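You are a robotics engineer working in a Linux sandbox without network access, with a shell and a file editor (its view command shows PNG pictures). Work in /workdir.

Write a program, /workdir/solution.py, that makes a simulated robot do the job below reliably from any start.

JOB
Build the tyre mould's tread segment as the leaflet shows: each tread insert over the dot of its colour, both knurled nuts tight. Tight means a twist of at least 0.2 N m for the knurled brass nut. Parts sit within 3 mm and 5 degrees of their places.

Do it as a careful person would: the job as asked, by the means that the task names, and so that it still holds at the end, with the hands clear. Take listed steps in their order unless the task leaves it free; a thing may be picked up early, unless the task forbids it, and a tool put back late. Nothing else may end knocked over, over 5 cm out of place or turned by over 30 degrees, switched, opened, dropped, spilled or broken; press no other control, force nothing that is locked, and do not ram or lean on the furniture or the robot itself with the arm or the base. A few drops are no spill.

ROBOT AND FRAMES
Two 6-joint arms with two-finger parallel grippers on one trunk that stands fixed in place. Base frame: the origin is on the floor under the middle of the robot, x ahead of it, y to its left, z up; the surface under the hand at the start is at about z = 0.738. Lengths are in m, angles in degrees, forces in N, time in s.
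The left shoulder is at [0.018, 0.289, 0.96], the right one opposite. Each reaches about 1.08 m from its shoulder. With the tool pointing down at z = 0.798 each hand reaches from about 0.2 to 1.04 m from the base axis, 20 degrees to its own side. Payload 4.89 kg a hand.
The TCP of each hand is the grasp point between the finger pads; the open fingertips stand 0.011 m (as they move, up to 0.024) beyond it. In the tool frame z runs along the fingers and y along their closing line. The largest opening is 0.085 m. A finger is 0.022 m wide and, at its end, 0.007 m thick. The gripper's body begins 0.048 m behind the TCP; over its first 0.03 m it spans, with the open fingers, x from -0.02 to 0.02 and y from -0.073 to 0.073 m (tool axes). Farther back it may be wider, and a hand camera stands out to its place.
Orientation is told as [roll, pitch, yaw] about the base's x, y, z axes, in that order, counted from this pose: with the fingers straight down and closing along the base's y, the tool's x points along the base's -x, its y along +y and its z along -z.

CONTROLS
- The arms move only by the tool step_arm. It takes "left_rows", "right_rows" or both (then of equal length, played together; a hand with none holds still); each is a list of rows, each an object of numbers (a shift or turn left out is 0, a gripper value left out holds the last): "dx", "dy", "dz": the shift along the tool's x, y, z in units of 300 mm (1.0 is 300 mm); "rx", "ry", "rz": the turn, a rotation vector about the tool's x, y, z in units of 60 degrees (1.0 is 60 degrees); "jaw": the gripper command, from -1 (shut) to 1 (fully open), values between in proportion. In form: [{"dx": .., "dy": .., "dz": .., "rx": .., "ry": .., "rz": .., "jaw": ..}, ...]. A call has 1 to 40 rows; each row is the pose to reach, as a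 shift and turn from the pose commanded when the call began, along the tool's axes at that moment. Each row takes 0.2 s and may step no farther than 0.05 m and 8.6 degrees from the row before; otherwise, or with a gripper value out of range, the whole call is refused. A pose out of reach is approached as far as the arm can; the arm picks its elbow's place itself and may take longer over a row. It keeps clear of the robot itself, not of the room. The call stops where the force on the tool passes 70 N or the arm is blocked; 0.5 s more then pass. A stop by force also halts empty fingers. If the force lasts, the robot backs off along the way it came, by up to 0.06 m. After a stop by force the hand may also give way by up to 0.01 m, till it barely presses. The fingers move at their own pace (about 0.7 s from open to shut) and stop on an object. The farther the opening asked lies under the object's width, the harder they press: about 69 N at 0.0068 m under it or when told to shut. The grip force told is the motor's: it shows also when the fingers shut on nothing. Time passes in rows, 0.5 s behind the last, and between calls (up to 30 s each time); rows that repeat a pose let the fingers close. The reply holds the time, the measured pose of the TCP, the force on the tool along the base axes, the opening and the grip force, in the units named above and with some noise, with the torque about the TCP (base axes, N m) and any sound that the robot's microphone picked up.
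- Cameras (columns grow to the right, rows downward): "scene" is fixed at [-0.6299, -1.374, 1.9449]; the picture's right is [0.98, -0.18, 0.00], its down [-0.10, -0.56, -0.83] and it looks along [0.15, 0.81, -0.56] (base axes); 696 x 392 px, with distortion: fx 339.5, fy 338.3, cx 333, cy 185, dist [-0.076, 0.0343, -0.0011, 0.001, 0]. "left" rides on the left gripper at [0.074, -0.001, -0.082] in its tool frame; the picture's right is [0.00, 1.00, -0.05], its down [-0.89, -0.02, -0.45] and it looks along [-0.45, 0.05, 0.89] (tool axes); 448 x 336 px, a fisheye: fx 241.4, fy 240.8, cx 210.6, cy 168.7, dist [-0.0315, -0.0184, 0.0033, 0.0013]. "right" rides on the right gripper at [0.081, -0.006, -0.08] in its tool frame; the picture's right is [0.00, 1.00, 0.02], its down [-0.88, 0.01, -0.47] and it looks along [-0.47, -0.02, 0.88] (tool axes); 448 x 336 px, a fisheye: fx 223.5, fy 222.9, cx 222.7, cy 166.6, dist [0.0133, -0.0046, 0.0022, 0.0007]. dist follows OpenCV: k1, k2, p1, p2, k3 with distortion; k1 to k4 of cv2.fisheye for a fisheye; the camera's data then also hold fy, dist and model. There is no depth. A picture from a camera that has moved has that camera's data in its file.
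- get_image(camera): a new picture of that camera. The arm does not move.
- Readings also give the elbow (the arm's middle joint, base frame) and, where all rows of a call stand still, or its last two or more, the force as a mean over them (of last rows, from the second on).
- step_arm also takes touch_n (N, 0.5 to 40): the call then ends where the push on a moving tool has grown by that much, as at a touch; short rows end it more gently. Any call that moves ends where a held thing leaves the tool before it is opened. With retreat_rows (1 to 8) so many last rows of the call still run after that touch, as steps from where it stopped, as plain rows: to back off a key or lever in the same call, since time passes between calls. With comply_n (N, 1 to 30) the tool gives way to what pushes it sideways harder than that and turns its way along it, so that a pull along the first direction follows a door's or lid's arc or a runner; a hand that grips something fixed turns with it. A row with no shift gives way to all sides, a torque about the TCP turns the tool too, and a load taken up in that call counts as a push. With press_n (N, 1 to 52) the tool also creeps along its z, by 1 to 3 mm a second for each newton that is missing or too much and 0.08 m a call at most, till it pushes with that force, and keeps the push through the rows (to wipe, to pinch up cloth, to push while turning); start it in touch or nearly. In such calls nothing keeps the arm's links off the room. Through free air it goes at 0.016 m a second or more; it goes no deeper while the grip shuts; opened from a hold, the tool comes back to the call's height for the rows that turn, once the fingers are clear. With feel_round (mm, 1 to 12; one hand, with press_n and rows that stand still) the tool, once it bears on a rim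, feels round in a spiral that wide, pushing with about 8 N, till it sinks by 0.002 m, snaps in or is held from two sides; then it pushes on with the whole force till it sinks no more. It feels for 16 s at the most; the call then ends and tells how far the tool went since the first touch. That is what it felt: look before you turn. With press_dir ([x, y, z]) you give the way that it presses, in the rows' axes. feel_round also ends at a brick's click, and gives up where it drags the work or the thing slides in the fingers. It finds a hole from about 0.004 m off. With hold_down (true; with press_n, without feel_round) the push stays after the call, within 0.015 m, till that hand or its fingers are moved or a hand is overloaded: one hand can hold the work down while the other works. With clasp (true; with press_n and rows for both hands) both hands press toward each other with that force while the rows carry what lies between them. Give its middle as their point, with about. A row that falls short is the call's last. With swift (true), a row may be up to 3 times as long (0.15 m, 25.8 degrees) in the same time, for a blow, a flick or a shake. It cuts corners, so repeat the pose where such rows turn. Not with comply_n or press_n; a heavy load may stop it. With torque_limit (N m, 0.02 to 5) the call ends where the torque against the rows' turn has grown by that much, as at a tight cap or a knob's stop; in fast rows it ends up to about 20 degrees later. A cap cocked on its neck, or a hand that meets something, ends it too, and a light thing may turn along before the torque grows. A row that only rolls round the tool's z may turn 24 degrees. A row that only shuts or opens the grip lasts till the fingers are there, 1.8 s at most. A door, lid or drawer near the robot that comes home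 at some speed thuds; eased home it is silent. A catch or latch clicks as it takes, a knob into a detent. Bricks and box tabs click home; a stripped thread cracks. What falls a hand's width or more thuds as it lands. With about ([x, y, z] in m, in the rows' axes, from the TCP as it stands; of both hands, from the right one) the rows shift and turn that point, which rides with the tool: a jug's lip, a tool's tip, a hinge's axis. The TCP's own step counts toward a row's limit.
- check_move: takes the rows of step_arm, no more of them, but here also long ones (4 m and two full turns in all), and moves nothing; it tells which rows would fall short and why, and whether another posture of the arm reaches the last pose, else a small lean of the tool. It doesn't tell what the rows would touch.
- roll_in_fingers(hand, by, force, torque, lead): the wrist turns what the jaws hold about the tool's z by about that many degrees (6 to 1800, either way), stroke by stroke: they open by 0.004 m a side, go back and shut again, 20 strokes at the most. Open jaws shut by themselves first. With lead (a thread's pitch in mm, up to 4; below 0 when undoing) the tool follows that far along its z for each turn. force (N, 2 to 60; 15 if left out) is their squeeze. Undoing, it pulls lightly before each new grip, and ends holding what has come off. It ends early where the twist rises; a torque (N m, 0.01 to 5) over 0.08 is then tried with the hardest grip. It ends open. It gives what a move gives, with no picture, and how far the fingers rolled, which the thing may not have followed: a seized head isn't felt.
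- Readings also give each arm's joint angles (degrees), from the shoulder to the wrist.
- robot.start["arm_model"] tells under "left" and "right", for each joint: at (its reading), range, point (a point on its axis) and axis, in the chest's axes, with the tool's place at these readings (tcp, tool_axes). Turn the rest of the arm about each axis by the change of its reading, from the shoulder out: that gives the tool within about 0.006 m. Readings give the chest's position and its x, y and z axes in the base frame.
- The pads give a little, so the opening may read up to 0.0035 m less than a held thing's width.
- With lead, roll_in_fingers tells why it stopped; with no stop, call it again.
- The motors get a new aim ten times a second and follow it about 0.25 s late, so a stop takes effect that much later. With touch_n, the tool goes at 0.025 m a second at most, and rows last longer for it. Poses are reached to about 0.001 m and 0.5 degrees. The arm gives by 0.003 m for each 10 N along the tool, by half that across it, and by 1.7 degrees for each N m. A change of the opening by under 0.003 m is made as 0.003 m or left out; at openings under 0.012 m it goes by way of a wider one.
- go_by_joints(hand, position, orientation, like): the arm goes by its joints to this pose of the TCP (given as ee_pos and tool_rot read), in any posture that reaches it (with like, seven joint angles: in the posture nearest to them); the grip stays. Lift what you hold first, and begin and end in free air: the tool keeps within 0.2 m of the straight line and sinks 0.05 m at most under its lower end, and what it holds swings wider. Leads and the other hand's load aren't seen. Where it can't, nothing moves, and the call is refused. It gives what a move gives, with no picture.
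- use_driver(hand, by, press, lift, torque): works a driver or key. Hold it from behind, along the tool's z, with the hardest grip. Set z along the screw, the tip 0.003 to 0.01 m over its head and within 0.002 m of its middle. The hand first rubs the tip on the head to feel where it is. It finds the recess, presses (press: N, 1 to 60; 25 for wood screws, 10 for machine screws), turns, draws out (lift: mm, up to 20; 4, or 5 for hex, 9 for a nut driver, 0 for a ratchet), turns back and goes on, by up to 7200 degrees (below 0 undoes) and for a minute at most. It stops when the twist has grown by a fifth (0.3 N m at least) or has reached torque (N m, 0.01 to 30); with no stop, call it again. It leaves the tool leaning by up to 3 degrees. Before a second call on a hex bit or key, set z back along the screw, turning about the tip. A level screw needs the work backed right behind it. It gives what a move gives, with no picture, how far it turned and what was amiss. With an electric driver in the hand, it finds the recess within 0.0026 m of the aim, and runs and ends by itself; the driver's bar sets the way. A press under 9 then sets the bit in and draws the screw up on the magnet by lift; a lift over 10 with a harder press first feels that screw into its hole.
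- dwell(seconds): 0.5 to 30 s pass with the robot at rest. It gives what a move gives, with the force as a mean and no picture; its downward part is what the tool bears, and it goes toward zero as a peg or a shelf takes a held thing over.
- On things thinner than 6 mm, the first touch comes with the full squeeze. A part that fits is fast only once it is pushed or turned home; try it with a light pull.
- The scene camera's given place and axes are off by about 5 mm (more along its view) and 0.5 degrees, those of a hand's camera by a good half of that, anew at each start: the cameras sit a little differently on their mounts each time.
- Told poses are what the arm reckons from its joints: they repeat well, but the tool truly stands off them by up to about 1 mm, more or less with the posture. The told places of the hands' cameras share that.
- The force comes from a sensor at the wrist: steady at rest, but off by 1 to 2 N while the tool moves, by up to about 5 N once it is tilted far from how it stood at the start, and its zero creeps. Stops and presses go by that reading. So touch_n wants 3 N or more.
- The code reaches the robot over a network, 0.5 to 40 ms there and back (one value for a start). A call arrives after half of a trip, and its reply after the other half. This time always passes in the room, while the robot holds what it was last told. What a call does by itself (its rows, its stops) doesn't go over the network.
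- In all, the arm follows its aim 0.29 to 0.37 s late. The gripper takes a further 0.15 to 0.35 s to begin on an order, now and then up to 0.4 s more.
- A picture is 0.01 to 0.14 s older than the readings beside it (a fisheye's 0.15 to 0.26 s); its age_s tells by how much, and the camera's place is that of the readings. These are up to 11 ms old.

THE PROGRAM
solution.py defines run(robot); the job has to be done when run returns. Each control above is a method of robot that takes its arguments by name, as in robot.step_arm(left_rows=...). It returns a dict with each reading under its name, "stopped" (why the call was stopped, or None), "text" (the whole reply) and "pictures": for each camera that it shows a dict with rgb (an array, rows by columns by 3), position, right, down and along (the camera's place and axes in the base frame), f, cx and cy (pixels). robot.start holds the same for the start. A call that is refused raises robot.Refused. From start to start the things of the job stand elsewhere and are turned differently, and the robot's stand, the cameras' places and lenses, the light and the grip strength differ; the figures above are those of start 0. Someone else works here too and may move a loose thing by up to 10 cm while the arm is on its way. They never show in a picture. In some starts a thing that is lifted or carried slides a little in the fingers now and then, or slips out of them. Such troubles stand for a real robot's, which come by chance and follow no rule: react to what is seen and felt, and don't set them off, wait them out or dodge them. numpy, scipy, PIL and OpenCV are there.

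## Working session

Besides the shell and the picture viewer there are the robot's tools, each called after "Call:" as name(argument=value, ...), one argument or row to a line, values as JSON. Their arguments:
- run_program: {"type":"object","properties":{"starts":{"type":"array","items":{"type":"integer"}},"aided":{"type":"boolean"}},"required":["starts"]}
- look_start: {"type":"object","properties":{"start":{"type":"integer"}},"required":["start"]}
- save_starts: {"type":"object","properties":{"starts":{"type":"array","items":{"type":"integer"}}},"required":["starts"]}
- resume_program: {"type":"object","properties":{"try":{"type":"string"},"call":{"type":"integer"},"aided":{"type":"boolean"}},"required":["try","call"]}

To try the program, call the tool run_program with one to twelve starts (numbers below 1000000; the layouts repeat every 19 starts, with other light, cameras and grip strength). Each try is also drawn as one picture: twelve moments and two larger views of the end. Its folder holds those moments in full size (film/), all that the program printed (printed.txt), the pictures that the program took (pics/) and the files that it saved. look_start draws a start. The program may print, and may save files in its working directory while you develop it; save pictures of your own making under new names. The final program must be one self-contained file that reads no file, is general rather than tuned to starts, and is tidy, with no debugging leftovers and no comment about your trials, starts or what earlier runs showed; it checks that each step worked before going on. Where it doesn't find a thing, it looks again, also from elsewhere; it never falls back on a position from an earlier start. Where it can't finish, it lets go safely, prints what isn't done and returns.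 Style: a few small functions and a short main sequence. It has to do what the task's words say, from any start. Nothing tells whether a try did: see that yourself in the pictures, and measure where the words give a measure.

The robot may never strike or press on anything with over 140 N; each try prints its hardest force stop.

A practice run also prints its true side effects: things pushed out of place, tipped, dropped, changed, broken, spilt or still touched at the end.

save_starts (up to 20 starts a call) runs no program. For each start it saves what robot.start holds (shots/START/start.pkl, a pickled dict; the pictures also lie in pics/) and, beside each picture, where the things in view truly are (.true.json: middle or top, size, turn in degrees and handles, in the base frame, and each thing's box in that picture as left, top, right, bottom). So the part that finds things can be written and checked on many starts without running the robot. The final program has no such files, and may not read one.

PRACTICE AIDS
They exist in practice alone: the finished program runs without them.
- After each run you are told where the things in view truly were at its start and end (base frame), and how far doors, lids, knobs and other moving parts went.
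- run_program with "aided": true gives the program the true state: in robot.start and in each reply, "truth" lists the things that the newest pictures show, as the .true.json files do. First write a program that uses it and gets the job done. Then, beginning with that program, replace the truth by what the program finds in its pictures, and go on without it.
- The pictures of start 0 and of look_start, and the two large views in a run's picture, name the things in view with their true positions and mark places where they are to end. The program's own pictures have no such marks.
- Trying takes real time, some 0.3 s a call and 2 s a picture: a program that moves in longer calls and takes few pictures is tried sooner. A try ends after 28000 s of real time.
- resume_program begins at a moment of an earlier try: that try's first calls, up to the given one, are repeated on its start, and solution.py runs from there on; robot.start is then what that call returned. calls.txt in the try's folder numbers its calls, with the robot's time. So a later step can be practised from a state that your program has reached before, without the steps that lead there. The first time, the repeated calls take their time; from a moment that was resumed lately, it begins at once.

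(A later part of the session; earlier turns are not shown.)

Call:
run_program(
  starts=[2000,2001,2002,2003,2004,2005,2006,2007,2008,2009,2010,2011],
)

```text
start 2000: the program ran to its end; ended at 1438 s after 667 calls; force stops 0; side effects: none; picture: runs/018_start2000/film.png
truly, at the start (base frame, m): red-dot tread insert middle [0.512, 0.362, 0.774], turned 170.0 degrees; brass stud pin middle [0.646, 0.076, 0.758], turned 76.0 degrees; yellow-dot tread insert middle [0.432, 0.365, 0.77], turned -90.0 degrees; brass stud pin middle [0.384, -0.194, 0.758], turned -125.0 degrees; green-dot tread insert middle [0.579, 0.485, 0.764], turned 15.0 degrees; blue-dot tread insert middle [0.423, 0.429, 0.771], turned -50.0 degrees; brass stud pin middle [0.678, -0.06, 0.758], turned -5.0 degrees; white-dot tread insert middle [0.337, 0.407, 0.774], turned -60.0 degrees; brass stud pin middle [0.625, 0.041, 0.769], turned -77.0 degrees; steel dowel middle [0.321, 0.104, 0.758], turned -114.0 degrees; steel dowel middle [0.442, 0.095, 0.769], turned 39.0 degrees; steel dowel middle [0.505, -0.161, 0.769], turned 70.0 degrees; steel dowel middle [0.394, -0.093, 0.758], turned -141.0 degrees; blue shoulder plate middle [0.341, 0.237, 0.778], turned -46.0 degrees; black end clamp middle [0.629, -0.025, 0.777], turned 163.0 degrees; blue shoulder plate middle [0.419, 0.055, 0.78], turned 105.0 degrees
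truly, at the end (base frame, m): red-dot tread insert middle [0.506, 0.226, 0.795], turned -80.0 degrees; brass stud pin middle [0.533, 0.082, 0.808], turned 12.0 degrees; yellow-dot tread insert middle [0.512, 0.192, 0.791], turned -80.0 degrees; brass stud pin middle [0.526, 0.117, 0.801], turned -41.0 degrees; green-dot tread insert middle [0.519, 0.155, 0.789], turned -79.0 degrees; blue-dot tread insert middle [0.526, 0.117, 0.791], turned -80.0 degrees; brass stud pin middle [0.512, 0.192, 0.801], turned 111.0 degrees; white-dot tread insert middle [0.533, 0.082, 0.795], turned -80.0 degrees; brass stud pin middle [0.506, 0.227, 0.807], turned -142.0 degrees; blue shoulder plate middle [0.485, 0.149, 0.8], turned -80.0 degrees; black end clamp middle [0.5, 0.262, 0.798], turned 101.0 degrees; blue shoulder plate middle [0.554, 0.161, 0.8], turned 100.0 degrees; black end clamp middle [0.539, 0.049, 0.798], turned -80.0 degrees; knurled brass nut middle [0.499, 0.267, 0.826], turned -92.0 degrees; knurled brass nut middle [0.539, 0.043, 0.826], turned -60.0 degrees; teal work t-shirt middle [0.55, 0.88, 0.759], its own corners (two of the hem, then the upper outer ends) [[0.478, 1.027, 0.757], [0.568, 1.044, 0.759], [0.639, 0.953, 0.759], [0.442, 0.917, 0.758]], the middle of its top edge [0.518, 1.061, 0.751], 29% lying open
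Trying again: the nut slipped out of the fingers.
The tread segment is built and both nuts are tight.

start 2001: the program ran to its end; ended at 1959 s after 874 calls; force stops 0; side effects: none; picture: runs/018_start2001/film.png
truly, at the start (base frame, m): red-dot tread insert middle [0.645, 0.233, 0.769], turned -170.0 degrees; brass stud pin middle [0.389, -0.078, 0.752], turned -143.0 degrees; yellow-dot tread insert middle [0.421, 0.323, 0.765], turned 168.0 degrees; brass stud pin middle [0.613, -0.271, 0.763], turned -158.0 degrees; green-dot tread insert middle [0.61, 0.37, 0.763], turned 157.0 degrees; blue-dot tread insert middle [0.512, 0.333, 0.765], turned 11.0 degrees; brass stud pin middle [0.692, -0.143, 0.752], turned -167.0 degrees; white-dot tread insert middle [0.503, 0.227, 0.769], turned -90.0 degrees; brass stud pin middle [0.417, -0.189, 0.752], turned 96.0 degrees; steel dowel middle [0.632, -0.223, 0.764], turned -5.0 degrees; steel dowel middle [0.393, -0.24, 0.752], turned 168.0 degrees; steel dowel middle [0.722, -0.293, 0.752], turned 180.0 degrees; steel dowel middle [0.415, -0.255, 0.743], turned -84.0 degrees; blue shoulder plate middle [0.413, 0.162, 0.775], turned -84.0 degrees; black end clamp middle [0.676, -0.077, 0.772], turned 102.0 degrees; blue shoulder plate middle [0.445, -0.088, 0.775], turned 86.0 degrees
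truly, at the end (base frame, m): red-dot tread insert middle [0.555, 0.094, 0.79], turned -84.0 degrees; brass stud pin middle [0.559, 0.058, 0.796], turned -78.0 degrees; yellow-dot tread insert middle [0.558, 0.058, 0.786], turned -84.0 degrees; brass stud pin middle [0.555, 0.095, 0.803], turned 127.0 degrees; green-dot tread insert middle [0.562, 0.02, 0.784], turned -85.0 degrees; blue-dot tread insert middle [0.566, -0.02, 0.787], turned -85.0 degrees; brass stud pin middle [0.569, -0.057, 0.804], turned -87.0 degrees; white-dot tread insert middle [0.569, -0.057, 0.79], turned -85.0 degrees; brass stud pin middle [0.566, -0.02, 0.796], turned -19.0 degrees; blue shoulder plate middle [0.526, 0.016, 0.796], turned -84.0 degrees; black end clamp middle [0.574, -0.092, 0.793], turned -85.0 degrees; blue shoulder plate middle [0.598, 0.023, 0.796], turned 96.0 degrees; black end clamp middle [0.552, 0.131, 0.793], turned 95.0 degrees; knurled brass nut middle [0.574, -0.097, 0.822], turned 15.0 degrees; knurled brass nut middle [0.551, 0.137, 0.822], turned 140.0 degrees; teal work t-shirt middle [0.651, 0.74, 0.753], its own corners (two of the hem, then the upper outer ends) [[0.591, 0.892, 0.751], [0.682, 0.901, 0.752], [0.745, 0.804, 0.753], [0.546, 0.785, 0.752]], the middle of its top edge [0.633, 0.922, 0.744], 29% lying open
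Trying again: the yellow slipped out of the fingers.
Trying again: the white slipped out of the fingers.
Trying again: the white slipped out of the fingers.
Trying again: the pin slipped out of the fingers.
The tread segment is built and both nuts are tight.

start 2002: the program ran to its end; ended at 1586 s after 741 calls; force stops 0; side effects: none; picture: runs/018_start2002/film.png
truly, at the start (base frame, m): red-dot tread insert middle [0.597, 0.23, 0.76], turned -88.0 degrees; brass stud pin middle [0.438, -0.315, 0.755], turned 105.0 degrees; yellow-dot tread insert middle [0.414, 0.215, 0.756], turned 175.0 degrees; brass stud pin middle [0.624, -0.135, 0.744], turned -119.0 degrees; green-dot tread insert middle [0.594, 0.357, 0.743], turned 177.0 degrees; blue-dot tread insert middle [0.48, 0.294, 0.757], turned -95.0 degrees; brass stud pin middle [0.576, -0.337, 0.755], turned -138.0 degrees; white-dot tread insert middle [0.417, 0.287, 0.76], turned -162.0 degrees; brass stud pin middle [0.378, -0.248, 0.755], turned -47.0 degrees; steel dowel middle [0.345, -0.051, 0.744], turned -62.0 degrees; steel dowel middle [0.592, -0.111, 0.755], turned -62.0 degrees; steel dowel middle [0.6, -0.048, 0.755], turned -61.0 degrees; steel dowel middle [0.637, -0.166, 0.744], turned -143.0 degrees; blue shoulder plate middle [0.36, 0.096, 0.764], turned -49.0 degrees; black end clamp middle [0.583, -0.259, 0.763], turned -168.0 degrees; blue shoulder plate middle [0.409, -0.096, 0.766], turned -92.0 degrees
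truly, at the end (base frame, m): red-dot tread insert middle [0.523, 0.06, 0.781], turned -92.0 degrees; brass stud pin middle [0.519, -0.053, 0.787], turned 12.0 degrees; yellow-dot tread insert middle [0.521, 0.024, 0.777], turned -93.0 degrees; brass stud pin middle [0.517, -0.088, 0.794], turned 26.0 degrees; green-dot tread insert middle [0.52, -0.013, 0.775], turned -93.0 degrees; blue-dot tread insert middle [0.518, -0.053, 0.778], turned -92.0 degrees; brass stud pin middle [0.521, 0.024, 0.787], turned -51.0 degrees; white-dot tread insert middle [0.517, -0.088, 0.781], turned -93.0 degrees; brass stud pin middle [0.523, 0.06, 0.794], turned 40.0 degrees; blue shoulder plate middle [0.485, -0.012, 0.787], turned -92.0 degrees; black end clamp middle [0.525, 0.096, 0.784], turned 88.0 degrees; blue shoulder plate middle [0.555, -0.015, 0.787], turned -92.0 degrees; black end clamp middle [0.515, -0.122, 0.784], turned -92.0 degrees; knurled brass nut middle [0.525, 0.101, 0.812], turned -28.0 degrees; knurled brass nut middle [0.515, -0.128, 0.812], turned -166.0 degrees
Trying again: the nut slipped out of the fingers.
The tread segment is built and both nuts are tight.

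start 2003: the program ran to its end; ended at 1421 s after 599 calls; force stops 0; side effects: none; picture: runs/018_start2003/film.png
truly, at the start (base frame, m): red-dot tread insert middle [0.762, 0.182, 0.777], turned -51.0 degrees; brass stud pin middle [0.497, -0.049, 0.759], turned 155.0 degrees; yellow-dot tread insert middle [0.552, 0.289, 0.773], turned -2.0 degrees; brass stud pin middle [0.703, -0.206, 0.771], turned 107.0 degrees; green-dot tread insert middle [0.7, 0.315, 0.771], turned -77.0 degrees; blue-dot tread insert middle [0.677, 0.168, 0.773], turned -82.0 degrees; brass stud pin middle [0.478, -0.224, 0.759], turned -113.0 degrees; white-dot tread insert middle [0.651, 0.25, 0.777], turned -69.0 degrees; brass stud pin middle [0.529, -0.247, 0.771], turned 179.0 degrees; steel dowel middle [0.536, -0.278, 0.772], turned -167.0 degrees; steel dowel middle [0.493, -0.267, 0.76], turned 176.0 degrees; steel dowel middle [0.782, -0.175, 0.772], turned 89.0 degrees; steel dowel middle [0.725, -0.353, 0.772], turned 5.0 degrees; blue shoulder plate middle [0.534, 0.09, 0.783], turned -153.0 degrees; black end clamp middle [0.785, -0.314, 0.78], turned -159.0 degrees; blue shoulder plate middle [0.568, -0.164, 0.783], turned 94.0 degrees
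truly, at the end (base frame, m): red-dot tread insert middle [0.676, 0.044, 0.798], turned -88.0 degrees; brass stud pin middle [0.68, -0.11, 0.812], turned -173.0 degrees; yellow-dot tread insert middle [0.677, 0.007, 0.794], turned -88.0 degrees; brass stud pin middle [0.676, 0.044, 0.812], turned 153.0 degrees; green-dot tread insert middle [0.677, -0.032, 0.792], turned -89.0 degrees; blue-dot tread insert middle [0.678, -0.073, 0.795], turned -88.0 degrees; brass stud pin middle [0.678, -0.074, 0.805], turned -33.0 degrees; white-dot tread insert middle [0.68, -0.111, 0.798], turned -89.0 degrees; brass stud pin middle [0.677, 0.007, 0.804], turned -46.0 degrees; blue shoulder plate middle [0.714, -0.031, 0.804], turned 91.0 degrees; black end clamp middle [0.681, -0.146, 0.802], turned -88.0 degrees; blue shoulder plate middle [0.641, -0.032, 0.804], turned 92.0 degrees; black end clamp middle [0.674, 0.082, 0.802], turned 92.0 degrees; knurled brass nut middle [0.675, 0.088, 0.831], turned 160.0 degrees
The tread segment is built and both nuts are tight.

start 2004: the program ran to its end; ended at 1467 s after 620 calls; force stops 0; side effects: none; picture: runs/018_start2004/film.png
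truly, at the start (base frame, m): red-dot tread insert middle [0.632, 0.116, 0.774], turned 39.0 degrees; brass stud pin middle [0.638, -0.214, 0.768], turned -11.0 degrees; yellow-dot tread insert middle [0.488, 0.165, 0.77], turned 117.0 degrees; brass stud pin middle [0.418, -0.148, 0.768], turned -152.0 degrees; green-dot tread insert middle [0.512, 0.253, 0.763], turned -88.0 degrees; blue-dot tread insert middle [0.555, 0.19, 0.77], turned 87.0 degrees; brass stud pin middle [0.486, -0.35, 0.768], turned 0.0 degrees; white-dot tread insert middle [0.514, 0.101, 0.774], turned -176.0 degrees; brass stud pin middle [0.672, -0.382, 0.757], turned -45.0 degrees; steel dowel middle [0.409, -0.438, 0.769], turned -97.0 degrees; steel dowel middle [0.371, -0.396, 0.757], turned 112.0 degrees; steel dowel middle [0.39, -0.17, 0.748], turned -135.0 degrees; steel dowel middle [0.403, -0.397, 0.769], turned 111.0 degrees; blue shoulder plate middle [0.469, 0.001, 0.78], turned 95.0 degrees; black end clamp middle [0.594, -0.425, 0.777], turned -12.0 degrees; blue shoulder plate middle [0.457, -0.214, 0.78], turned 100.0 degrees
truly, at the end (base frame, m): red-dot tread insert middle [0.577, -0.046, 0.795], turned -94.0 degrees; brass stud pin middle [0.577, -0.046, 0.808], turned 77.0 degrees; yellow-dot tread insert middle [0.574, -0.082, 0.791], turned -94.0 degrees; brass stud pin middle [0.568, -0.161, 0.801], turned -83.0 degrees; green-dot tread insert middle [0.572, -0.121, 0.789], turned -94.0 degrees; blue-dot tread insert middle [0.568, -0.161, 0.792], turned -94.0 degrees; brass stud pin middle [0.574, -0.082, 0.801], turned 87.0 degrees; white-dot tread insert middle [0.566, -0.198, 0.795], turned -94.0 degrees; brass stud pin middle [0.566, -0.198, 0.809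], turned 56.0 degrees; steel dowel middle [0.532, -0.177, 0.779], turned 51.0 degrees; steel dowel middle [0.539, -0.06, 0.78], turned 122.0 degrees; blue shoulder plate middle [0.607, -0.123, 0.801], turned 86.0 degrees; black end clamp middle [0.564, -0.233, 0.798], turned -93.0 degrees; blue shoulder plate middle [0.536, -0.118, 0.801], turned 86.0 degrees; black end clamp middle [0.579, -0.008, 0.798], turned 86.0 degrees; knurled brass nut middle [0.579, -0.003, 0.827], turned -2.0 degrees
The tread segment is built and both nuts are tight.

start 2005: the program ran to its end; ended at 1380 s after 613 calls; force stops 0; side effects: none; picture: runs/018_start2005/film.png
truly, at the start (base frame, m): red-dot tread insert middle [0.537, 0.291, 0.765], turned -15.0 degrees; brass stud pin middle [0.519, -0.3, 0.76], turned 66.0 degrees; yellow-dot tread insert middle [0.417, 0.259, 0.761], turned -68.0 degrees; brass stud pin middle [0.708, -0.042, 0.76], turned 75.0 degrees; green-dot tread insert middle [0.617, 0.296, 0.759], turned 111.0 degrees; blue-dot tread insert middle [0.561, 0.199, 0.761], turned -95.0 degrees; brass stud pin middle [0.443, -0.118, 0.748], turned 126.0 degrees; white-dot tread insert middle [0.636, 0.223, 0.765], turned -69.0 degrees; brass stud pin middle [0.446, -0.268, 0.748], turned -46.0 degrees; steel dowel middle [0.473, -0.267, 0.749], turned -13.0 degrees; steel dowel middle [0.42, -0.238, 0.749], turned 120.0 degrees; steel dowel middle [0.705, -0.177, 0.76], turned -135.0 degrees; steel dowel middle [0.735, -0.188, 0.749], turned -155.0 degrees; blue shoulder plate middle [0.455, 0.116, 0.77], turned 93.0 degrees; black end clamp middle [0.428, -0.189, 0.757], turned 32.0 degrees; blue shoulder plate middle [0.501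, -0.127, 0.77], turned 113.0 degrees
truly, at the end (base frame, m): red-dot tread insert middle [0.592, 0.066, 0.785], turned -84.0 degrees; brass stud pin middle [0.592, 0.066, 0.798], turned 161.0 degrees; yellow-dot tread insert middle [0.596, 0.031, 0.782], turned -82.0 degrees; brass stud pin middle [0.596, 0.031, 0.791], turned 158.0 degrees; green-dot tread insert middle [0.601, -0.006, 0.78], turned -83.0 degrees; blue-dot tread insert middle [0.606, -0.045, 0.782], turned -83.0 degrees; brass stud pin middle [0.609, -0.081, 0.799], turned -138.0 degrees; white-dot tread insert middle [0.61, -0.08, 0.785], turned -83.0 degrees; brass stud pin middle [0.606, -0.045, 0.791], turned 51.0 degrees; blue shoulder plate middle [0.635, -0.002, 0.791], turned 97.0 degrees; black end clamp middle [0.614, -0.113, 0.789], turned -83.0 degrees; blue shoulder plate middle [0.566, -0.01, 0.791], turned -83.0 degrees; black end clamp middle [0.588, 0.101, 0.789], turned 97.0 degrees; knurled brass nut middle [0.615, -0.119, 0.817], turned 68.0 degrees; knurled brass nut middle [0.587, 0.107, 0.817], turned 47.0 degrees; teal work t-shirt middle [0.675, 0.716, 0.75], its own corners (two of the hem, then the upper outer ends) [[0.61, 0.867, 0.748], [0.702, 0.878, 0.749], [0.767, 0.783, 0.749], [0.568, 0.759, 0.749]], the middle of its top edge [0.652, 0.898, 0.741], 29% lying open
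The tread segment is built and both nuts are tight.

start 2006: the program ran to its end; ended at 1479 s after 669 calls; force stops 0; side effects: none; picture: runs/018_start2006/film.png
truly, at the start (base frame, m): red-dot tread insert middle [0.407, 0.104, 0.773], turned -167.0 degrees; brass stud pin middle [0.656, 0.104, 0.768], turned 127.0 degrees; yellow-dot tread insert middle [0.502, 0.354, 0.77], turned -79.0 degrees; brass stud pin middle [0.676, -0.167, 0.768], turned 128.0 degrees; green-dot tread insert middle [0.548, 0.468, 0.768], turned 11.0 degrees; blue-dot tread insert middle [0.45, 0.423, 0.77], turned 172.0 degrees; brass stud pin middle [0.639, -0.129, 0.768], turned 95.0 degrees; white-dot tread insert middle [0.384, 0.416, 0.773], turned 32.0 degrees; brass stud pin middle [0.659, 0.005, 0.768], turned 150.0 degrees; steel dowel middle [0.684, 0.023, 0.769], turned 96.0 degrees; steel dowel middle [0.418, -0.018, 0.757], turned 45.0 degrees; steel dowel middle [0.71, 0.024, 0.757], turned -86.0 degrees; steel dowel middle [0.427, -0.194, 0.757], turned -162.0 degrees; blue shoulder plate middle [0.397, 0.257, 0.779], turned -83.0 degrees; black end clamp middle [0.657, -0.046, 0.777], turned -146.0 degrees; blue shoulder plate middle [0.476, -0.013, 0.779], turned 85.0 degrees
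truly, at the end (base frame, m): red-dot tread insert middle [0.546, 0.215, 0.795], turned -78.0 degrees; brass stud pin middle [0.569, 0.101, 0.801], turned 63.0 degrees; yellow-dot tread insert middle [0.553, 0.179, 0.791], turned -78.0 degrees; brass stud pin middle [0.577, 0.066, 0.809], turned -145.0 degrees; green-dot tread insert middle [0.561, 0.142, 0.789], turned -78.0 degrees; blue-dot tread insert middle [0.569, 0.102, 0.791], turned -78.0 degrees; brass stud pin middle [0.553, 0.179, 0.801], turned -178.0 degrees; white-dot tread insert middle [0.576, 0.066, 0.795], turned -78.0 degrees; brass stud pin middle [0.546, 0.215, 0.808], turned 11.0 degrees; blue shoulder plate middle [0.526, 0.134, 0.801], turned -78.0 degrees; black end clamp middle [0.584, 0.032, 0.798], turned -78.0 degrees; blue shoulder plate middle [0.596, 0.149, 0.801], turned 102.0 degrees; black end clamp middle [0.538, 0.252, 0.798], turned 102.0 degrees; knurled brass nut middle [0.537, 0.257, 0.827], turned -163.0 degrees; knurled brass nut middle [0.584, 0.026, 0.827], turned -17.0 degrees; teal work t-shirt middle [0.58, 0.867, 0.758], its own corners (two of the hem, then the upper outer ends) [[0.505, 1.013, 0.756], [0.596, 1.031, 0.757], [0.668, 0.94, 0.757], [0.471, 0.902, 0.757]], the middle of its top edge [0.545, 1.047, 0.749], 29% lying open
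Trying again: the clamp slipped out of the fingers.
The tread segment is built and both nuts are tight.

start 2007: the program ran to its end; ended at 1994 s after 922 calls; force stops 0; side effects: none; picture: runs/018_start2007/film.png
truly, at the start (base frame, m): red-dot tread insert middle [0.763, 0.328, 0.758], turned 113.0 degrees; brass stud pin middle [0.387, -0.099, 0.747], turned -103.0 degrees; yellow-dot tread insert middle [0.528, 0.268, 0.759], turned -177.0 degrees; brass stud pin middle [0.708, -0.342, 0.747], turned -66.0 degrees; green-dot tread insert middle [0.715, 0.241, 0.758], turned 3.0 degrees; blue-dot tread insert middle [0.636, 0.291, 0.76], turned 51.0 degrees; brass stud pin middle [0.398, -0.034, 0.747], turned -15.0 degrees; white-dot tread insert middle [0.595, 0.195, 0.763], turned 64.0 degrees; brass stud pin middle [0.593, -0.312, 0.758], turned -99.0 degrees; steel dowel middle [0.672, -0.117, 0.759], turned 39.0 degrees; steel dowel middle [0.688, -0.074, 0.759], turned -154.0 degrees; steel dowel middle [0.461, -0.235, 0.759], turned 73.0 degrees; steel dowel middle [0.447, -0.091, 0.759], turned 1.0 degrees; blue shoulder plate middle [0.508, 0.1, 0.769], turned 79.0 degrees; black end clamp middle [0.672, -0.202, 0.766], turned -27.0 degrees; blue shoulder plate middle [0.469, -0.117, 0.769], turned 71.0 degrees
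truly, at the end (base frame, m): red-dot tread insert middle [0.63, 0.035, 0.784], turned -99.0 degrees; brass stud pin middle [0.607, -0.112, 0.798], turned -52.0 degrees; yellow-dot tread insert middle [0.625, 0.0, 0.781], turned -99.0 degrees; brass stud pin middle [0.625, -0.001, 0.79], turned 15.0 degrees; green-dot tread insert middle [0.619, -0.038, 0.779], turned -99.0 degrees; blue-dot tread insert middle [0.612, -0.077, 0.781], turned -99.0 degrees; brass stud pin middle [0.612, -0.077, 0.79], turned 36.0 degrees; white-dot tread insert middle [0.607, -0.112, 0.784], turned -99.0 degrees; brass stud pin middle [0.63, 0.035, 0.797], turned -18.0 degrees; blue shoulder plate middle [0.584, -0.032, 0.79], turned 81.0 degrees; black end clamp middle [0.601, -0.146, 0.787], turned -99.0 degrees; blue shoulder plate middle [0.653, -0.043, 0.79], turned 81.0 degrees; black end clamp middle [0.635, 0.072, 0.787], turned 80.0 degrees; knurled brass nut middle [0.637, 0.077, 0.816], turned 31.0 degrees; knurled brass nut middle [0.6, -0.152, 0.816], turned -23.0 degrees
Trying again: the plate slipped out of the fingers.
Trying again: the plate slipped out of the fingers.
Trying again: the nut wandered off between the fingers.
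Trying again: the nut wandered off between the fingers.
Trying again: the nut wandered off between the fingers.
The tread segment is built and both nuts are tight.

start 2008: the program ran to its end; ended at 1766 s after 802 calls; force stops 1, the hardest at 70 N; side effects: none; picture: runs/018_start2008/film.png
truly, at the start (base frame, m): red-dot tread insert middle [0.617, 0.315, 0.763], turned 154.0 degrees; brass stud pin middle [0.406, -0.106, 0.746], turned -140.0 degrees; yellow-dot tread insert middle [0.393, 0.326, 0.759], turned 136.0 degrees; brass stud pin middle [0.654, 0.1, 0.758], turned 129.0 degrees; green-dot tread insert middle [0.471, 0.486, 0.751], turned 98.0 degrees; blue-dot tread insert middle [0.473, 0.393, 0.76], turned 174.0 degrees; brass stud pin middle [0.574, -0.216, 0.758], turned 124.0 degrees; white-dot tread insert middle [0.495, 0.29, 0.763], turned 117.0 degrees; brass stud pin middle [0.457, -0.12, 0.746], turned -166.0 degrees; steel dowel middle [0.649, -0.144, 0.759], turned -65.0 degrees; steel dowel middle [0.45, -0.187, 0.747], turned 80.0 degrees; steel dowel middle [0.434, -0.063, 0.738], turned -77.0 degrees; steel dowel middle [0.522, -0.153, 0.759], turned 92.0 degrees; blue shoulder plate middle [0.382, 0.156, 0.768], turned -17.0 degrees; black end clamp middle [0.711, -0.09, 0.767], turned 157.0 degrees; blue shoulder plate middle [0.47, 0.005, 0.769], turned 92.0 degrees
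truly, at the end (base frame, m): red-dot tread insert middle [0.543, 0.194, 0.785], turned -76.0 degrees; brass stud pin middle [0.572, 0.084, 0.791], turned -66.0 degrees; yellow-dot tread insert middle [0.552, 0.159, 0.781], turned -75.0 degrees; brass stud pin middle [0.543, 0.195, 0.798], turned 68.0 degrees; green-dot tread insert middle [0.561, 0.122, 0.779], turned -75.0 degrees; blue-dot tread insert middle [0.572, 0.083, 0.781], turned -76.0 degrees; brass stud pin middle [0.552, 0.16, 0.791], turned -146.0 degrees; white-dot tread insert middle [0.581, 0.047, 0.785], turned -76.0 degrees; brass stud pin middle [0.581, 0.047, 0.798], turned -166.0 degrees; blue shoulder plate middle [0.527, 0.113, 0.791], turned -75.0 degrees; black end clamp middle [0.59, 0.014, 0.788], turned -75.0 degrees; blue shoulder plate middle [0.596, 0.131, 0.791], turned 105.0 degrees; black end clamp middle [0.534, 0.231, 0.788], turned 105.0 degrees; knurled brass nut middle [0.532, 0.236, 0.817], turned 147.0 degrees; knurled brass nut middle [0.591, 0.008, 0.817], turned 0.0 degrees; teal work t-shirt middle [0.539, 0.847, 0.748], its own corners (two of the hem, then the upper outer ends) [[0.456, 0.988, 0.746], [0.545, 1.012, 0.747], [0.623, 0.926, 0.747], [0.428, 0.876, 0.747]], the middle of its top edge [0.493, 1.025, 0.739], 29% lying open
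Trying again: the red slipped out of the fingers.
Trying again: the fingers did not find the green.
Trying again: the nut slipped out of the fingers.
The tread segment is built and both nuts are tight.

start 2009: the program ran to its end; ended at 1427 s after 642 calls; force stops 0; side effects: none; picture: runs/018_start2009/film.png
truly, at the start (base frame, m): red-dot tread insert middle [0.607, 0.296, 0.769], turned -113.0 degrees; brass stud pin middle [0.637, -0.139, 0.764], turned -34.0 degrees; yellow-dot tread insert middle [0.41, 0.34, 0.765], turned -113.0 degrees; brass stud pin middle [0.445, -0.223, 0.764], turned 42.0 degrees; green-dot tread insert middle [0.382, 0.418, 0.759], turned -32.0 degrees; blue-dot tread insert middle [0.49, 0.276, 0.765], turned -80.0 degrees; brass stud pin middle [0.48, -0.172, 0.764], turned 142.0 degrees; white-dot tread insert middle [0.497, 0.351, 0.769], turned -79.0 degrees; brass stud pin middle [0.385, -0.098, 0.752], turned 174.0 degrees; steel dowel middle [0.505, -0.163, 0.764], turned 0.0 degrees; steel dowel middle [0.523, -0.19, 0.764], turned -114.0 degrees; steel dowel middle [0.615, -0.114, 0.764], turned -146.0 degrees; steel dowel middle [0.417, -0.095, 0.753], turned -31.0 degrees; blue shoulder plate middle [0.388, 0.186, 0.774], turned -160.0 degrees; black end clamp middle [0.367, 0.014, 0.761], turned 150.0 degrees; blue shoulder plate middle [0.465, -0.036, 0.775], turned 120.0 degrees
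truly, at the end (base frame, m): red-dot tread insert middle [0.552, 0.148, 0.79], turned -83.0 degrees; brass stud pin middle [0.552, 0.148, 0.803], turned 64.0 degrees; yellow-dot tread insert middle [0.557, 0.112, 0.786], turned -82.0 degrees; brass stud pin middle [0.571, -0.001, 0.803], turned 125.0 degrees; green-dot tread insert middle [0.562, 0.074, 0.784], turned -82.0 degrees; blue-dot tread insert middle [0.566, 0.034, 0.787], turned -83.0 degrees; brass stud pin middle [0.556, 0.113, 0.796], turned -136.0 degrees; white-dot tread insert middle [0.571, -0.001, 0.79], turned -83.0 degrees; brass stud pin middle [0.566, 0.034, 0.796], turned -118.0 degrees; blue shoulder plate middle [0.527, 0.07, 0.796], turned 97.0 degrees; black end clamp middle [0.548, 0.184, 0.793], turned 97.0 degrees; blue shoulder plate middle [0.597, 0.079, 0.796], turned 97.0 degrees; black end clamp middle [0.576, -0.036, 0.793], turned -83.0 degrees; knurled brass nut middle [0.547, 0.19, 0.822], turned -139.0 degrees; knurled brass nut middle [0.576, -0.041, 0.822], turned 25.0 degrees; teal work t-shirt middle [0.632, 0.797, 0.754], its own corners (two of the hem, then the upper outer ends) [[0.567, 0.947, 0.752], [0.659, 0.959, 0.753], [0.724, 0.864, 0.753], [0.525, 0.839, 0.753]], the middle of its top edge [0.609, 0.979, 0.745], 29% lying open
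The tread segment is built and both nuts are tight.

start 2010: the program ran to its end; ended at 1601 s after 693 calls; force stops 0; side effects: none; picture: runs/018_start2010/film.png
truly, at the start (base frame, m): red-dot tread insert middle [0.558, 0.231, 0.775], turned 92.0 degrees; brass stud pin middle [0.351, -0.2, 0.77], turned 64.0 degrees; yellow-dot tread insert middle [0.36, 0.284, 0.772], turned 1.0 degrees; brass stud pin middle [0.619, -0.26, 0.759], turned 71.0 degrees; green-dot tread insert middle [0.531, 0.383, 0.765], turned -77.0 degrees; blue-dot tread insert middle [0.449, 0.251, 0.772], turned -14.0 degrees; brass stud pin middle [0.51, -0.258, 0.77], turned 6.0 degrees; white-dot tread insert middle [0.441, 0.314, 0.775], turned 99.0 degrees; brass stud pin middle [0.585, -0.056, 0.759], turned 163.0 degrees; steel dowel middle [0.287, -0.013, 0.76], turned -134.0 degrees; steel dowel middle [0.484, -0.276, 0.771], turned 154.0 degrees; steel dowel middle [0.265, -0.123, 0.76], turned -49.0 degrees; steel dowel middle [0.54, -0.155, 0.771], turned 32.0 degrees; blue shoulder plate middle [0.342, 0.157, 0.781], turned -145.0 degrees; black end clamp middle [0.528, -0.194, 0.779], turned 58.0 degrees; blue shoulder plate middle [0.358, -0.095, 0.781], turned -110.0 degrees
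truly, at the end (base frame, m): red-dot tread insert middle [0.48, 0.09, 0.796], turned -92.0 degrees; brass stud pin middle [0.478, 0.054, 0.802], turned 166.0 degrees; yellow-dot tread insert middle [0.478, 0.054, 0.793], turned -92.0 degrees; brass stud pin middle [0.473, -0.058, 0.81], turned 165.0 degrees; green-dot tread insert middle [0.477, 0.017, 0.791], turned -93.0 degrees; blue-dot tread insert middle [0.475, -0.023, 0.793], turned -93.0 degrees; brass stud pin middle [0.48, 0.089, 0.809], turned 94.0 degrees; white-dot tread insert middle [0.473, -0.058, 0.796], turned -93.0 degrees; brass stud pin middle [0.474, -0.023, 0.802], turned -125.0 degrees; blue shoulder plate middle [0.512, 0.016, 0.802], turned 87.0 degrees; black end clamp middle [0.481, 0.126, 0.799], turned 87.0 degrees; blue shoulder plate middle [0.442, 0.019, 0.802], turned -93.0 degrees; black end clamp middle [0.472, -0.092, 0.799], turned -93.0 degrees; knurled brass nut middle [0.481, 0.131, 0.828], turned 74.0 degrees; knurled brass nut middle [0.471, -0.097, 0.828], turned 77.0 degrees; teal work t-shirt middle [0.67, 0.72, 0.761], its own corners (two of the hem, then the upper outer ends) [[0.633, 0.88, 0.759], [0.725, 0.876, 0.76], [0.773, 0.77, 0.761], [0.573, 0.781, 0.76]], the middle of its top edge [0.68, 0.904, 0.752], 29% lying open
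Trying again: the nut wandered off between the fingers.
The tread segment is built and both nuts are tight.

start 2011: the program ran to its end; ended at 1731 s after 758 calls; force stops 1, the hardest at 77 N; side effects: none; picture: runs/018_start2011/film.png
truly, at the start (base frame, m): red-dot tread insert middle [0.383, 0.297, 0.763], turned 139.0 degrees; brass stud pin middle [0.402, -0.172, 0.747], turned 67.0 degrees; yellow-dot tread insert middle [0.408, 0.425, 0.76], turned 106.0 degrees; brass stud pin middle [0.391, 0.082, 0.747], turned -4.0 degrees; green-dot tread insert middle [0.564, 0.329, 0.758], turned 150.0 degrees; blue-dot tread insert middle [0.468, 0.328, 0.76], turned 132.0 degrees; brass stud pin middle [0.377, -0.128, 0.747], turned 153.0 degrees; white-dot tread insert middle [0.57, 0.42, 0.763], turned -75.0 degrees; brass stud pin middle [0.615, -0.056, 0.758], turned -8.0 degrees; steel dowel middle [0.643, 0.053, 0.759], turned 118.0 degrees; steel dowel middle [0.672, -0.156, 0.759], turned 174.0 degrees; steel dowel middle [0.71, -0.113, 0.738], turned 66.0 degrees; steel dowel middle [0.634, 0.118, 0.759], turned 71.0 degrees; blue shoulder plate middle [0.384, 0.235, 0.769], turned -159.0 degrees; black end clamp middle [0.668, -0.047, 0.767], turned -18.0 degrees; blue shoulder plate middle [0.398, -0.032, 0.758], turned 102.0 degrees
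truly, at the end (base frame, m): red-dot tread insert middle [0.539, 0.206, 0.785], turned -82.0 degrees; brass stud pin middle [0.559, 0.057, 0.798], turned 151.0 degrees; yellow-dot tread insert middle [0.544, 0.17, 0.781], turned -82.0 degrees; brass stud pin middle [0.545, 0.171, 0.791], turned -11.0 degrees; green-dot tread insert middle [0.549, 0.133, 0.779], turned -82.0 degrees; blue-dot tread insert middle [0.554, 0.093, 0.781], turned -83.0 degrees; brass stud pin middle [0.554, 0.093, 0.791], turned -140.0 degrees; white-dot tread insert middle [0.559, 0.057, 0.785], turned -82.0 degrees; brass stud pin middle [0.54, 0.206, 0.798], turned 74.0 degrees; blue shoulder plate middle [0.514, 0.128, 0.791], turned 98.0 degrees; black end clamp middle [0.563, 0.023, 0.788], turned -83.0 degrees; blue shoulder plate middle [0.585, 0.137, 0.791], turned 98.0 degrees; black end clamp middle [0.535, 0.242, 0.788], turned 98.0 degrees; knurled brass nut middle [0.564, 0.017, 0.817], turned -117.0 degrees; knurled brass nut middle [0.534, 0.248, 0.817], turned -139.0 degrees; teal work t-shirt middle [0.615, 0.855, 0.748], its own corners (two of the hem, then the upper outer ends) [[0.549, 1.005, 0.746], [0.64, 1.017, 0.747], [0.706, 0.923, 0.747], [0.508, 0.896, 0.747]], the middle of its top edge [0.59, 1.037, 0.739], 29% lying open
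Trying again: the red slipped out of the fingers.
Trying again: the dowel slipped out of the fingers.
The tread segment is built and both nuts are tight.
```

View /workdir/runs/018_start2003/film.png

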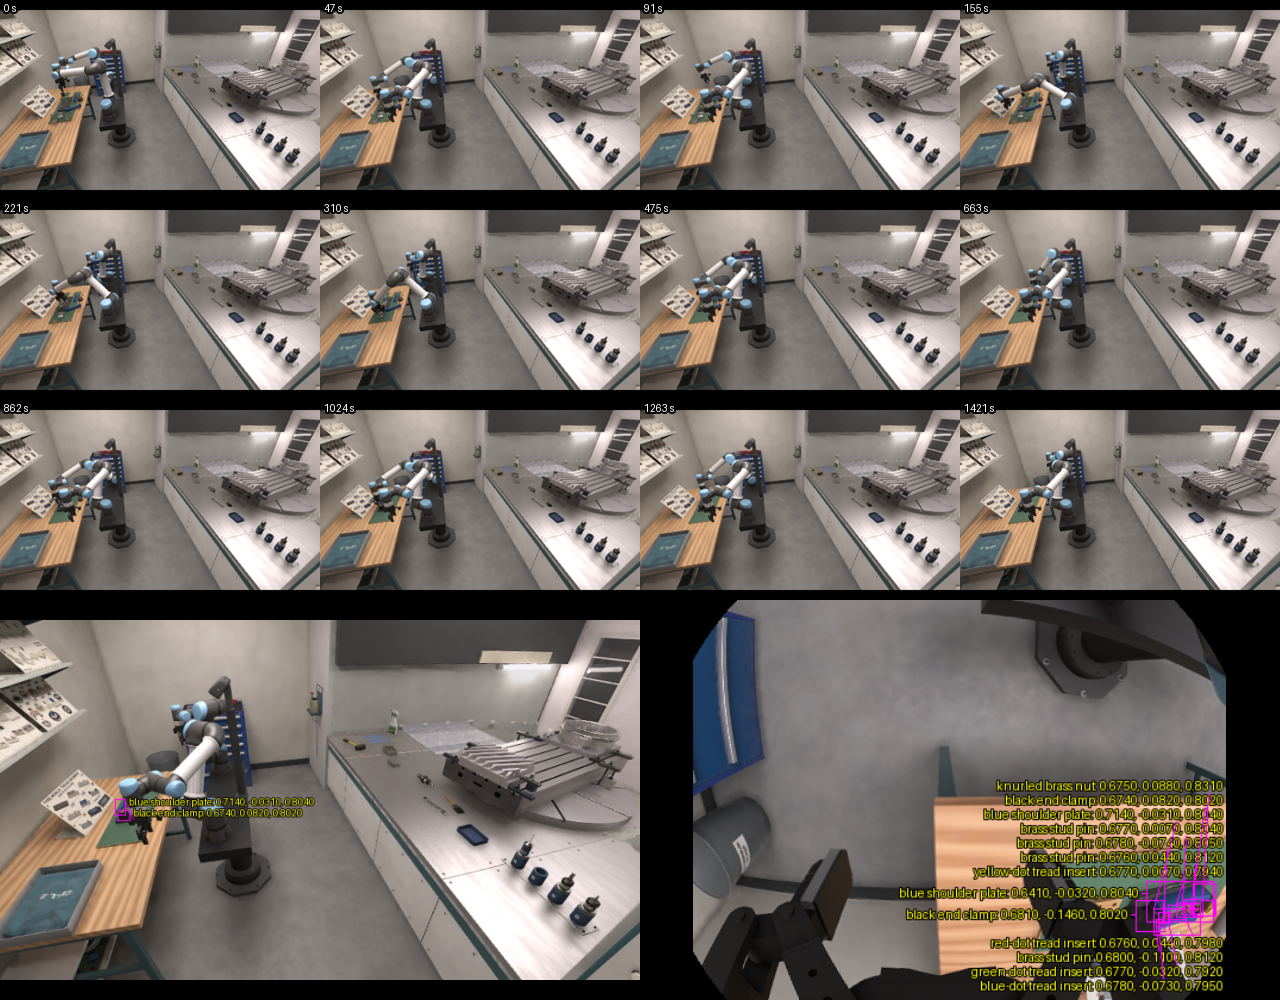

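```bash
cd /workdir/runs; ls 018_start2007 018_start2007/film; ls 018_start2007/pics | tail -5; for r in 2008 2011; do echo == $r; grep -n -i -E "force|stop" 018_start$r/calls.txt | grep -v -i "touch" | head -8 | cut -c1-260; done; echo; grep -n "roll_in" 018_start2007/calls.txt | cut -c1-300; echo;  grep -n "roll_in" 018_start2010/calls.txt | cut -c1-300
```

```text
018_start2007:
calls.txt
film
film.png
pics
printed.txt
solution.py

018_start2007/film:
00_0s.png
01_64s.png
02_109s.png
03_215s.png
04_304s.png
05_465s.png
06_653s.png
07_944s.png
08_1109s.png
09_1368s.png
10_1629s.png
11_1994s.png
979_right.png
981_right.json
981_right.png
983_right.json
983_right.png
== 2008
== 2011

798:798 1452.6 s roll_in_fingers
809:809 1545.5 s roll_in_fingers
810:810 1583.2 s roll_in_fingers
828:828 1629.3 s roll_in_fingers
867:867 1756.6 s roll_in_fingers
879:879 1853.1 s roll_in_fingers
880:880 1892.8 s roll_in_fingers
898:898 1939.2 s roll_in_fingers
915:915 1983.0 s roll_in_fingers

621:621 1167.4 s roll_in_fingers
633:633 1260.3 s roll_in_fingers
634:634 1318.3 s roll_in_fingers
658:658 1400.6 s roll_in_fingers
668:668 1487.4 s roll_in_fingers
669:669 1545.6 s roll_in_fingers
686:686 1589.6 s roll_in_fingers
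```

```bash
cd /workdir/dev; cat fin.py; echo ----; cat pics.py; echo ----; cat calls.py; ls ../runs/018_start2007/pics | wc -l; cat ../runs/018_start2007/pics/983_right.json; tail -130 ../runs/018_start2007/calls.txt | awk '{printf "%s %s %s; ", $1,$2,$4}'
```

```text
from ld import *
for name in sys.argv[1:]:
    f=open(f'/workdir/runs/{name}/S.pkl','rb');last={}
    try:
        while 1:
            e=pickle.load(f)
            if e['ev']!='call': continue
            T=e['rep'].get('truth') or []
            for k in set(map(kind,T)):
                L=[t for t in T if kind(t)==k]
                if len(L)=={'pin':4,'dowel':4,'plate':2,'clamp':2,'nut':2}.get(k,1): last[k]=L,e['n']
    except EOFError: pass
    c=last['carrier'][0][0];B=shift(*c['centre'])@turn(c['yaw']*Z)
    if put(inv(B),last['red'][0][0]['centre'])[0]>0: B=B@turn(180*Z)
    print(name,*[f"{k[:3]}:"+' '.join('(%.0f %.0f %.0f'%tuple(put(inv(B),t['centre'])*1000)+(f" t{t['tilt']}" if t.get('tilt') else '')+')' for t in last[k][0]) for k in(*DOTS,'pin','dowel','plate','clamp','nut')],'dowel seen at',last['dowel'][1])
----
from ld import *
E,V=stream(sys.argv[1])
sheet([min(V,key=lambda v:abs(v.n-int(n))).rgb.astype(np.uint8) for n in sys.argv[2:]],'a',3)
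----
from ld import *
name,a,b=sys.argv[1],int(sys.argv[2]),int(sys.argv[3])
E,V=stream(name);B=[e for e in E if 'state' in e][0]['state']['base']
np.set_printoptions(precision=1)
for e in E:
    if e['ev']=='call' and a<=e['n']<=b and e['name']!='get_image':
        h=e['args'].get('hand') or ('left' if 'left_rows' in e['args'] else 'right');r=e['rep']
        print(e['n'],h[0],{k:v for k,v in e['args'].items() if 'rows' not in k and k!='press_dir'},put(inv(B),r[h+'_ee_pos'])*1000,r[h+'_tool_rot'],'F',np.array(r[h+'_ft_force'])@B[:3,:3],'M',(np.array(r[h+'_moment'])@B[:3,:3]*100).round(),r[h+'_opening'],r[h+'_finger_force'],(r['stopped'] or '')[11:70])
612
{"position": [0.5823, -0.0596, 0.9687], "right": [0.1007, 0.9933, -0.0567], "down": [0.8907, -0.0646, 0.45], "along": [0.4433, -0.0959, -0.8912], "f": 236.1, "cx": 229.1, "cy": 160.4, "fy": 235.4, "dist": [-0.0041, -0.029, 0.0013, 0.0003], "model": "fisheye", "age_s": 0.192}793 1403.7 get_image; 794 1405.8 step_arm; 795 1406.9 step_arm; 796 1408.2 step_arm; 797 1410.1 step_arm; 798 1452.6 roll_in_fingers; 799 1455.1 step_arm; 800 1455.2 get_image; 801 1457.1 step_arm; 802 1457.1 get_image; 803 1459.1 step_arm; 804 1459.1 get_image; 805 1469.8 step_arm; 806 1474.1 step_arm; 807 1477.6 step_arm; 808 1479.0 step_arm; 809 1545.5 roll_in_fingers; 810 1583.2 roll_in_fingers; 811 1585.1 step_arm; 812 1585.1 get_image; 813 1587.1 step_arm; 814 1587.1 get_image; 815 1589.0 step_arm; 816 1589.0 get_image; 817 1594.0 step_arm; 818 1598.9 step_arm; 819 1599.0 get_image; 820 1600.9 step_arm; 821 1600.9 get_image; 822 1602.8 step_arm; 823 1602.9 get_image; 824 1609.6 step_arm; 825 1613.3 step_arm; 826 1614.4 step_arm; 827 1616.5 step_arm; 828 1629.3 roll_in_fingers; 829 1631.9 step_arm; 830 1631.9 get_image; 831 1633.8 step_arm; 832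 1633.9 get_image; 833 1635.8 step_arm; 834 1635.8 get_image; 835 1640.7 step_arm; 836 1644.9 step_arm; 837 1644.9 get_image; 838 1646.8 step_arm; 839 1646.9 get_image; 840 1648.8 step_arm; 841 1648.8 get_image; 842 1662.5 step_arm; 843 1667.2 step_arm; 844 1671.1 step_arm; 845 1672.6 step_arm; 846 1674.2 step_arm; 847 1677.2 step_arm; 848 1680.6 step_arm; 849 1681.9 step_arm; 850 1683.6 step_arm; 851 1687.5 step_arm; 852 1687.5 get_image; 853 1689.4 step_arm; 854 1689.5 get_image; 855 1691.3 step_arm; 856 1691.4 get_image; 857 1697.2 step_arm; 858 1700.8 step_arm; 859 1703.0 step_arm; 860 1704.7 step_arm; 861 1708.4 step_arm; 862 1708.4 get_image; 863 1710.4 step_arm; 864 1711.4 step_arm; 865 1712.7 step_arm; 866 1714.5 step_arm; 867 1756.6 roll_in_fingers; 868 1760.0 step_arm; 869 1760.0 get_image; 870 1761.9 step_arm; 871 1762.0 get_image; 872 1763.9 step_arm; 873 1764.0 get_image; 874 1774.1 step_arm; 875 1778.2 step_arm; 876 1781.7 step_arm; 877 1782.8 step_arm; 878 1784.2 step_arm; 879 1853.1 roll_in_fingers; 880 1892.8 roll_in_fingers; 881 1894.7 step_arm; 882 1894.7 get_image; 883 1896.6 step_arm; 884 1896.7 get_image; 885 1898.6 step_arm; 886 1898.7 get_image; 887 1903.8 step_arm; 888 1907.5 step_arm; 889 1907.6 get_image; 890 1909.5 step_arm; 891 1909.5 get_image; 892 1911.5 step_arm; 893 1911.5 get_image; 894 1918.5 step_arm; 895 1922.2 step_arm; 896 1923.2 step_arm; 897 1925.6 step_arm; 898 1939.2 roll_in_fingers; 899 1941.1 step_arm; 900 1941.1 get_image; 901 1943.1 step_arm; 902 1943.1 get_image; 903 1945.0 step_arm; 904 1945.1 get_image; 905 1950.2 step_arm; 906 1954.0 step_arm; 907 1954.0 get_image; 908 1955.9 step_arm; 909 1956.0 get_image; 910 1957.9 step_arm; 911 1957.9 get_image; 912 1964.9 step_arm; 913 1968.6 step_arm; 914 1970.7 step_arm; 915 1983.0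 roll_in_fingers; 916 1985.3 step_arm; 917 1985.3 get_image; 918 1987.3 step_arm; 919 1987.3 get_image; 920 1989.2 step_arm; 921 1989.3 get_image; 922 1994.4 step_arm; 
```

```bash
cd /workdir/dev; cat > last.py <<'EOF'
import sys, glob, os, numpy as np, cv2
runs = sorted(glob.glob(f'/workdir/runs/{sys.argv[1]}_start*'))
tiles = []
for r in runs:
    ps = sorted(glob.glob(r + '/pics/*.png'), key=lambda p: int(os.path.basename(p).split('_')[0]))
    ps = [p for p in ps if 'scene' not in p]
    im = cv2.imread(ps[int(sys.argv[2]) if len(sys.argv) > 2 else -2])
    cv2.putText(im, r.split('start')[-1] + ' ' + os.path.basename(ps[-2]), (5, 20), 0, 0.6, (0, 255, 255), 2)
    tiles.append(im)
while len(tiles) % 3: tiles.append(0 * tiles[0])
cv2.imwrite('/tmp/last.png', np.vstack([np.hstack(tiles[i:i + 3]) for i in range(0, len(tiles), 3)]))
EOF
python last.py 018 -2
```

```text
(no output)
```

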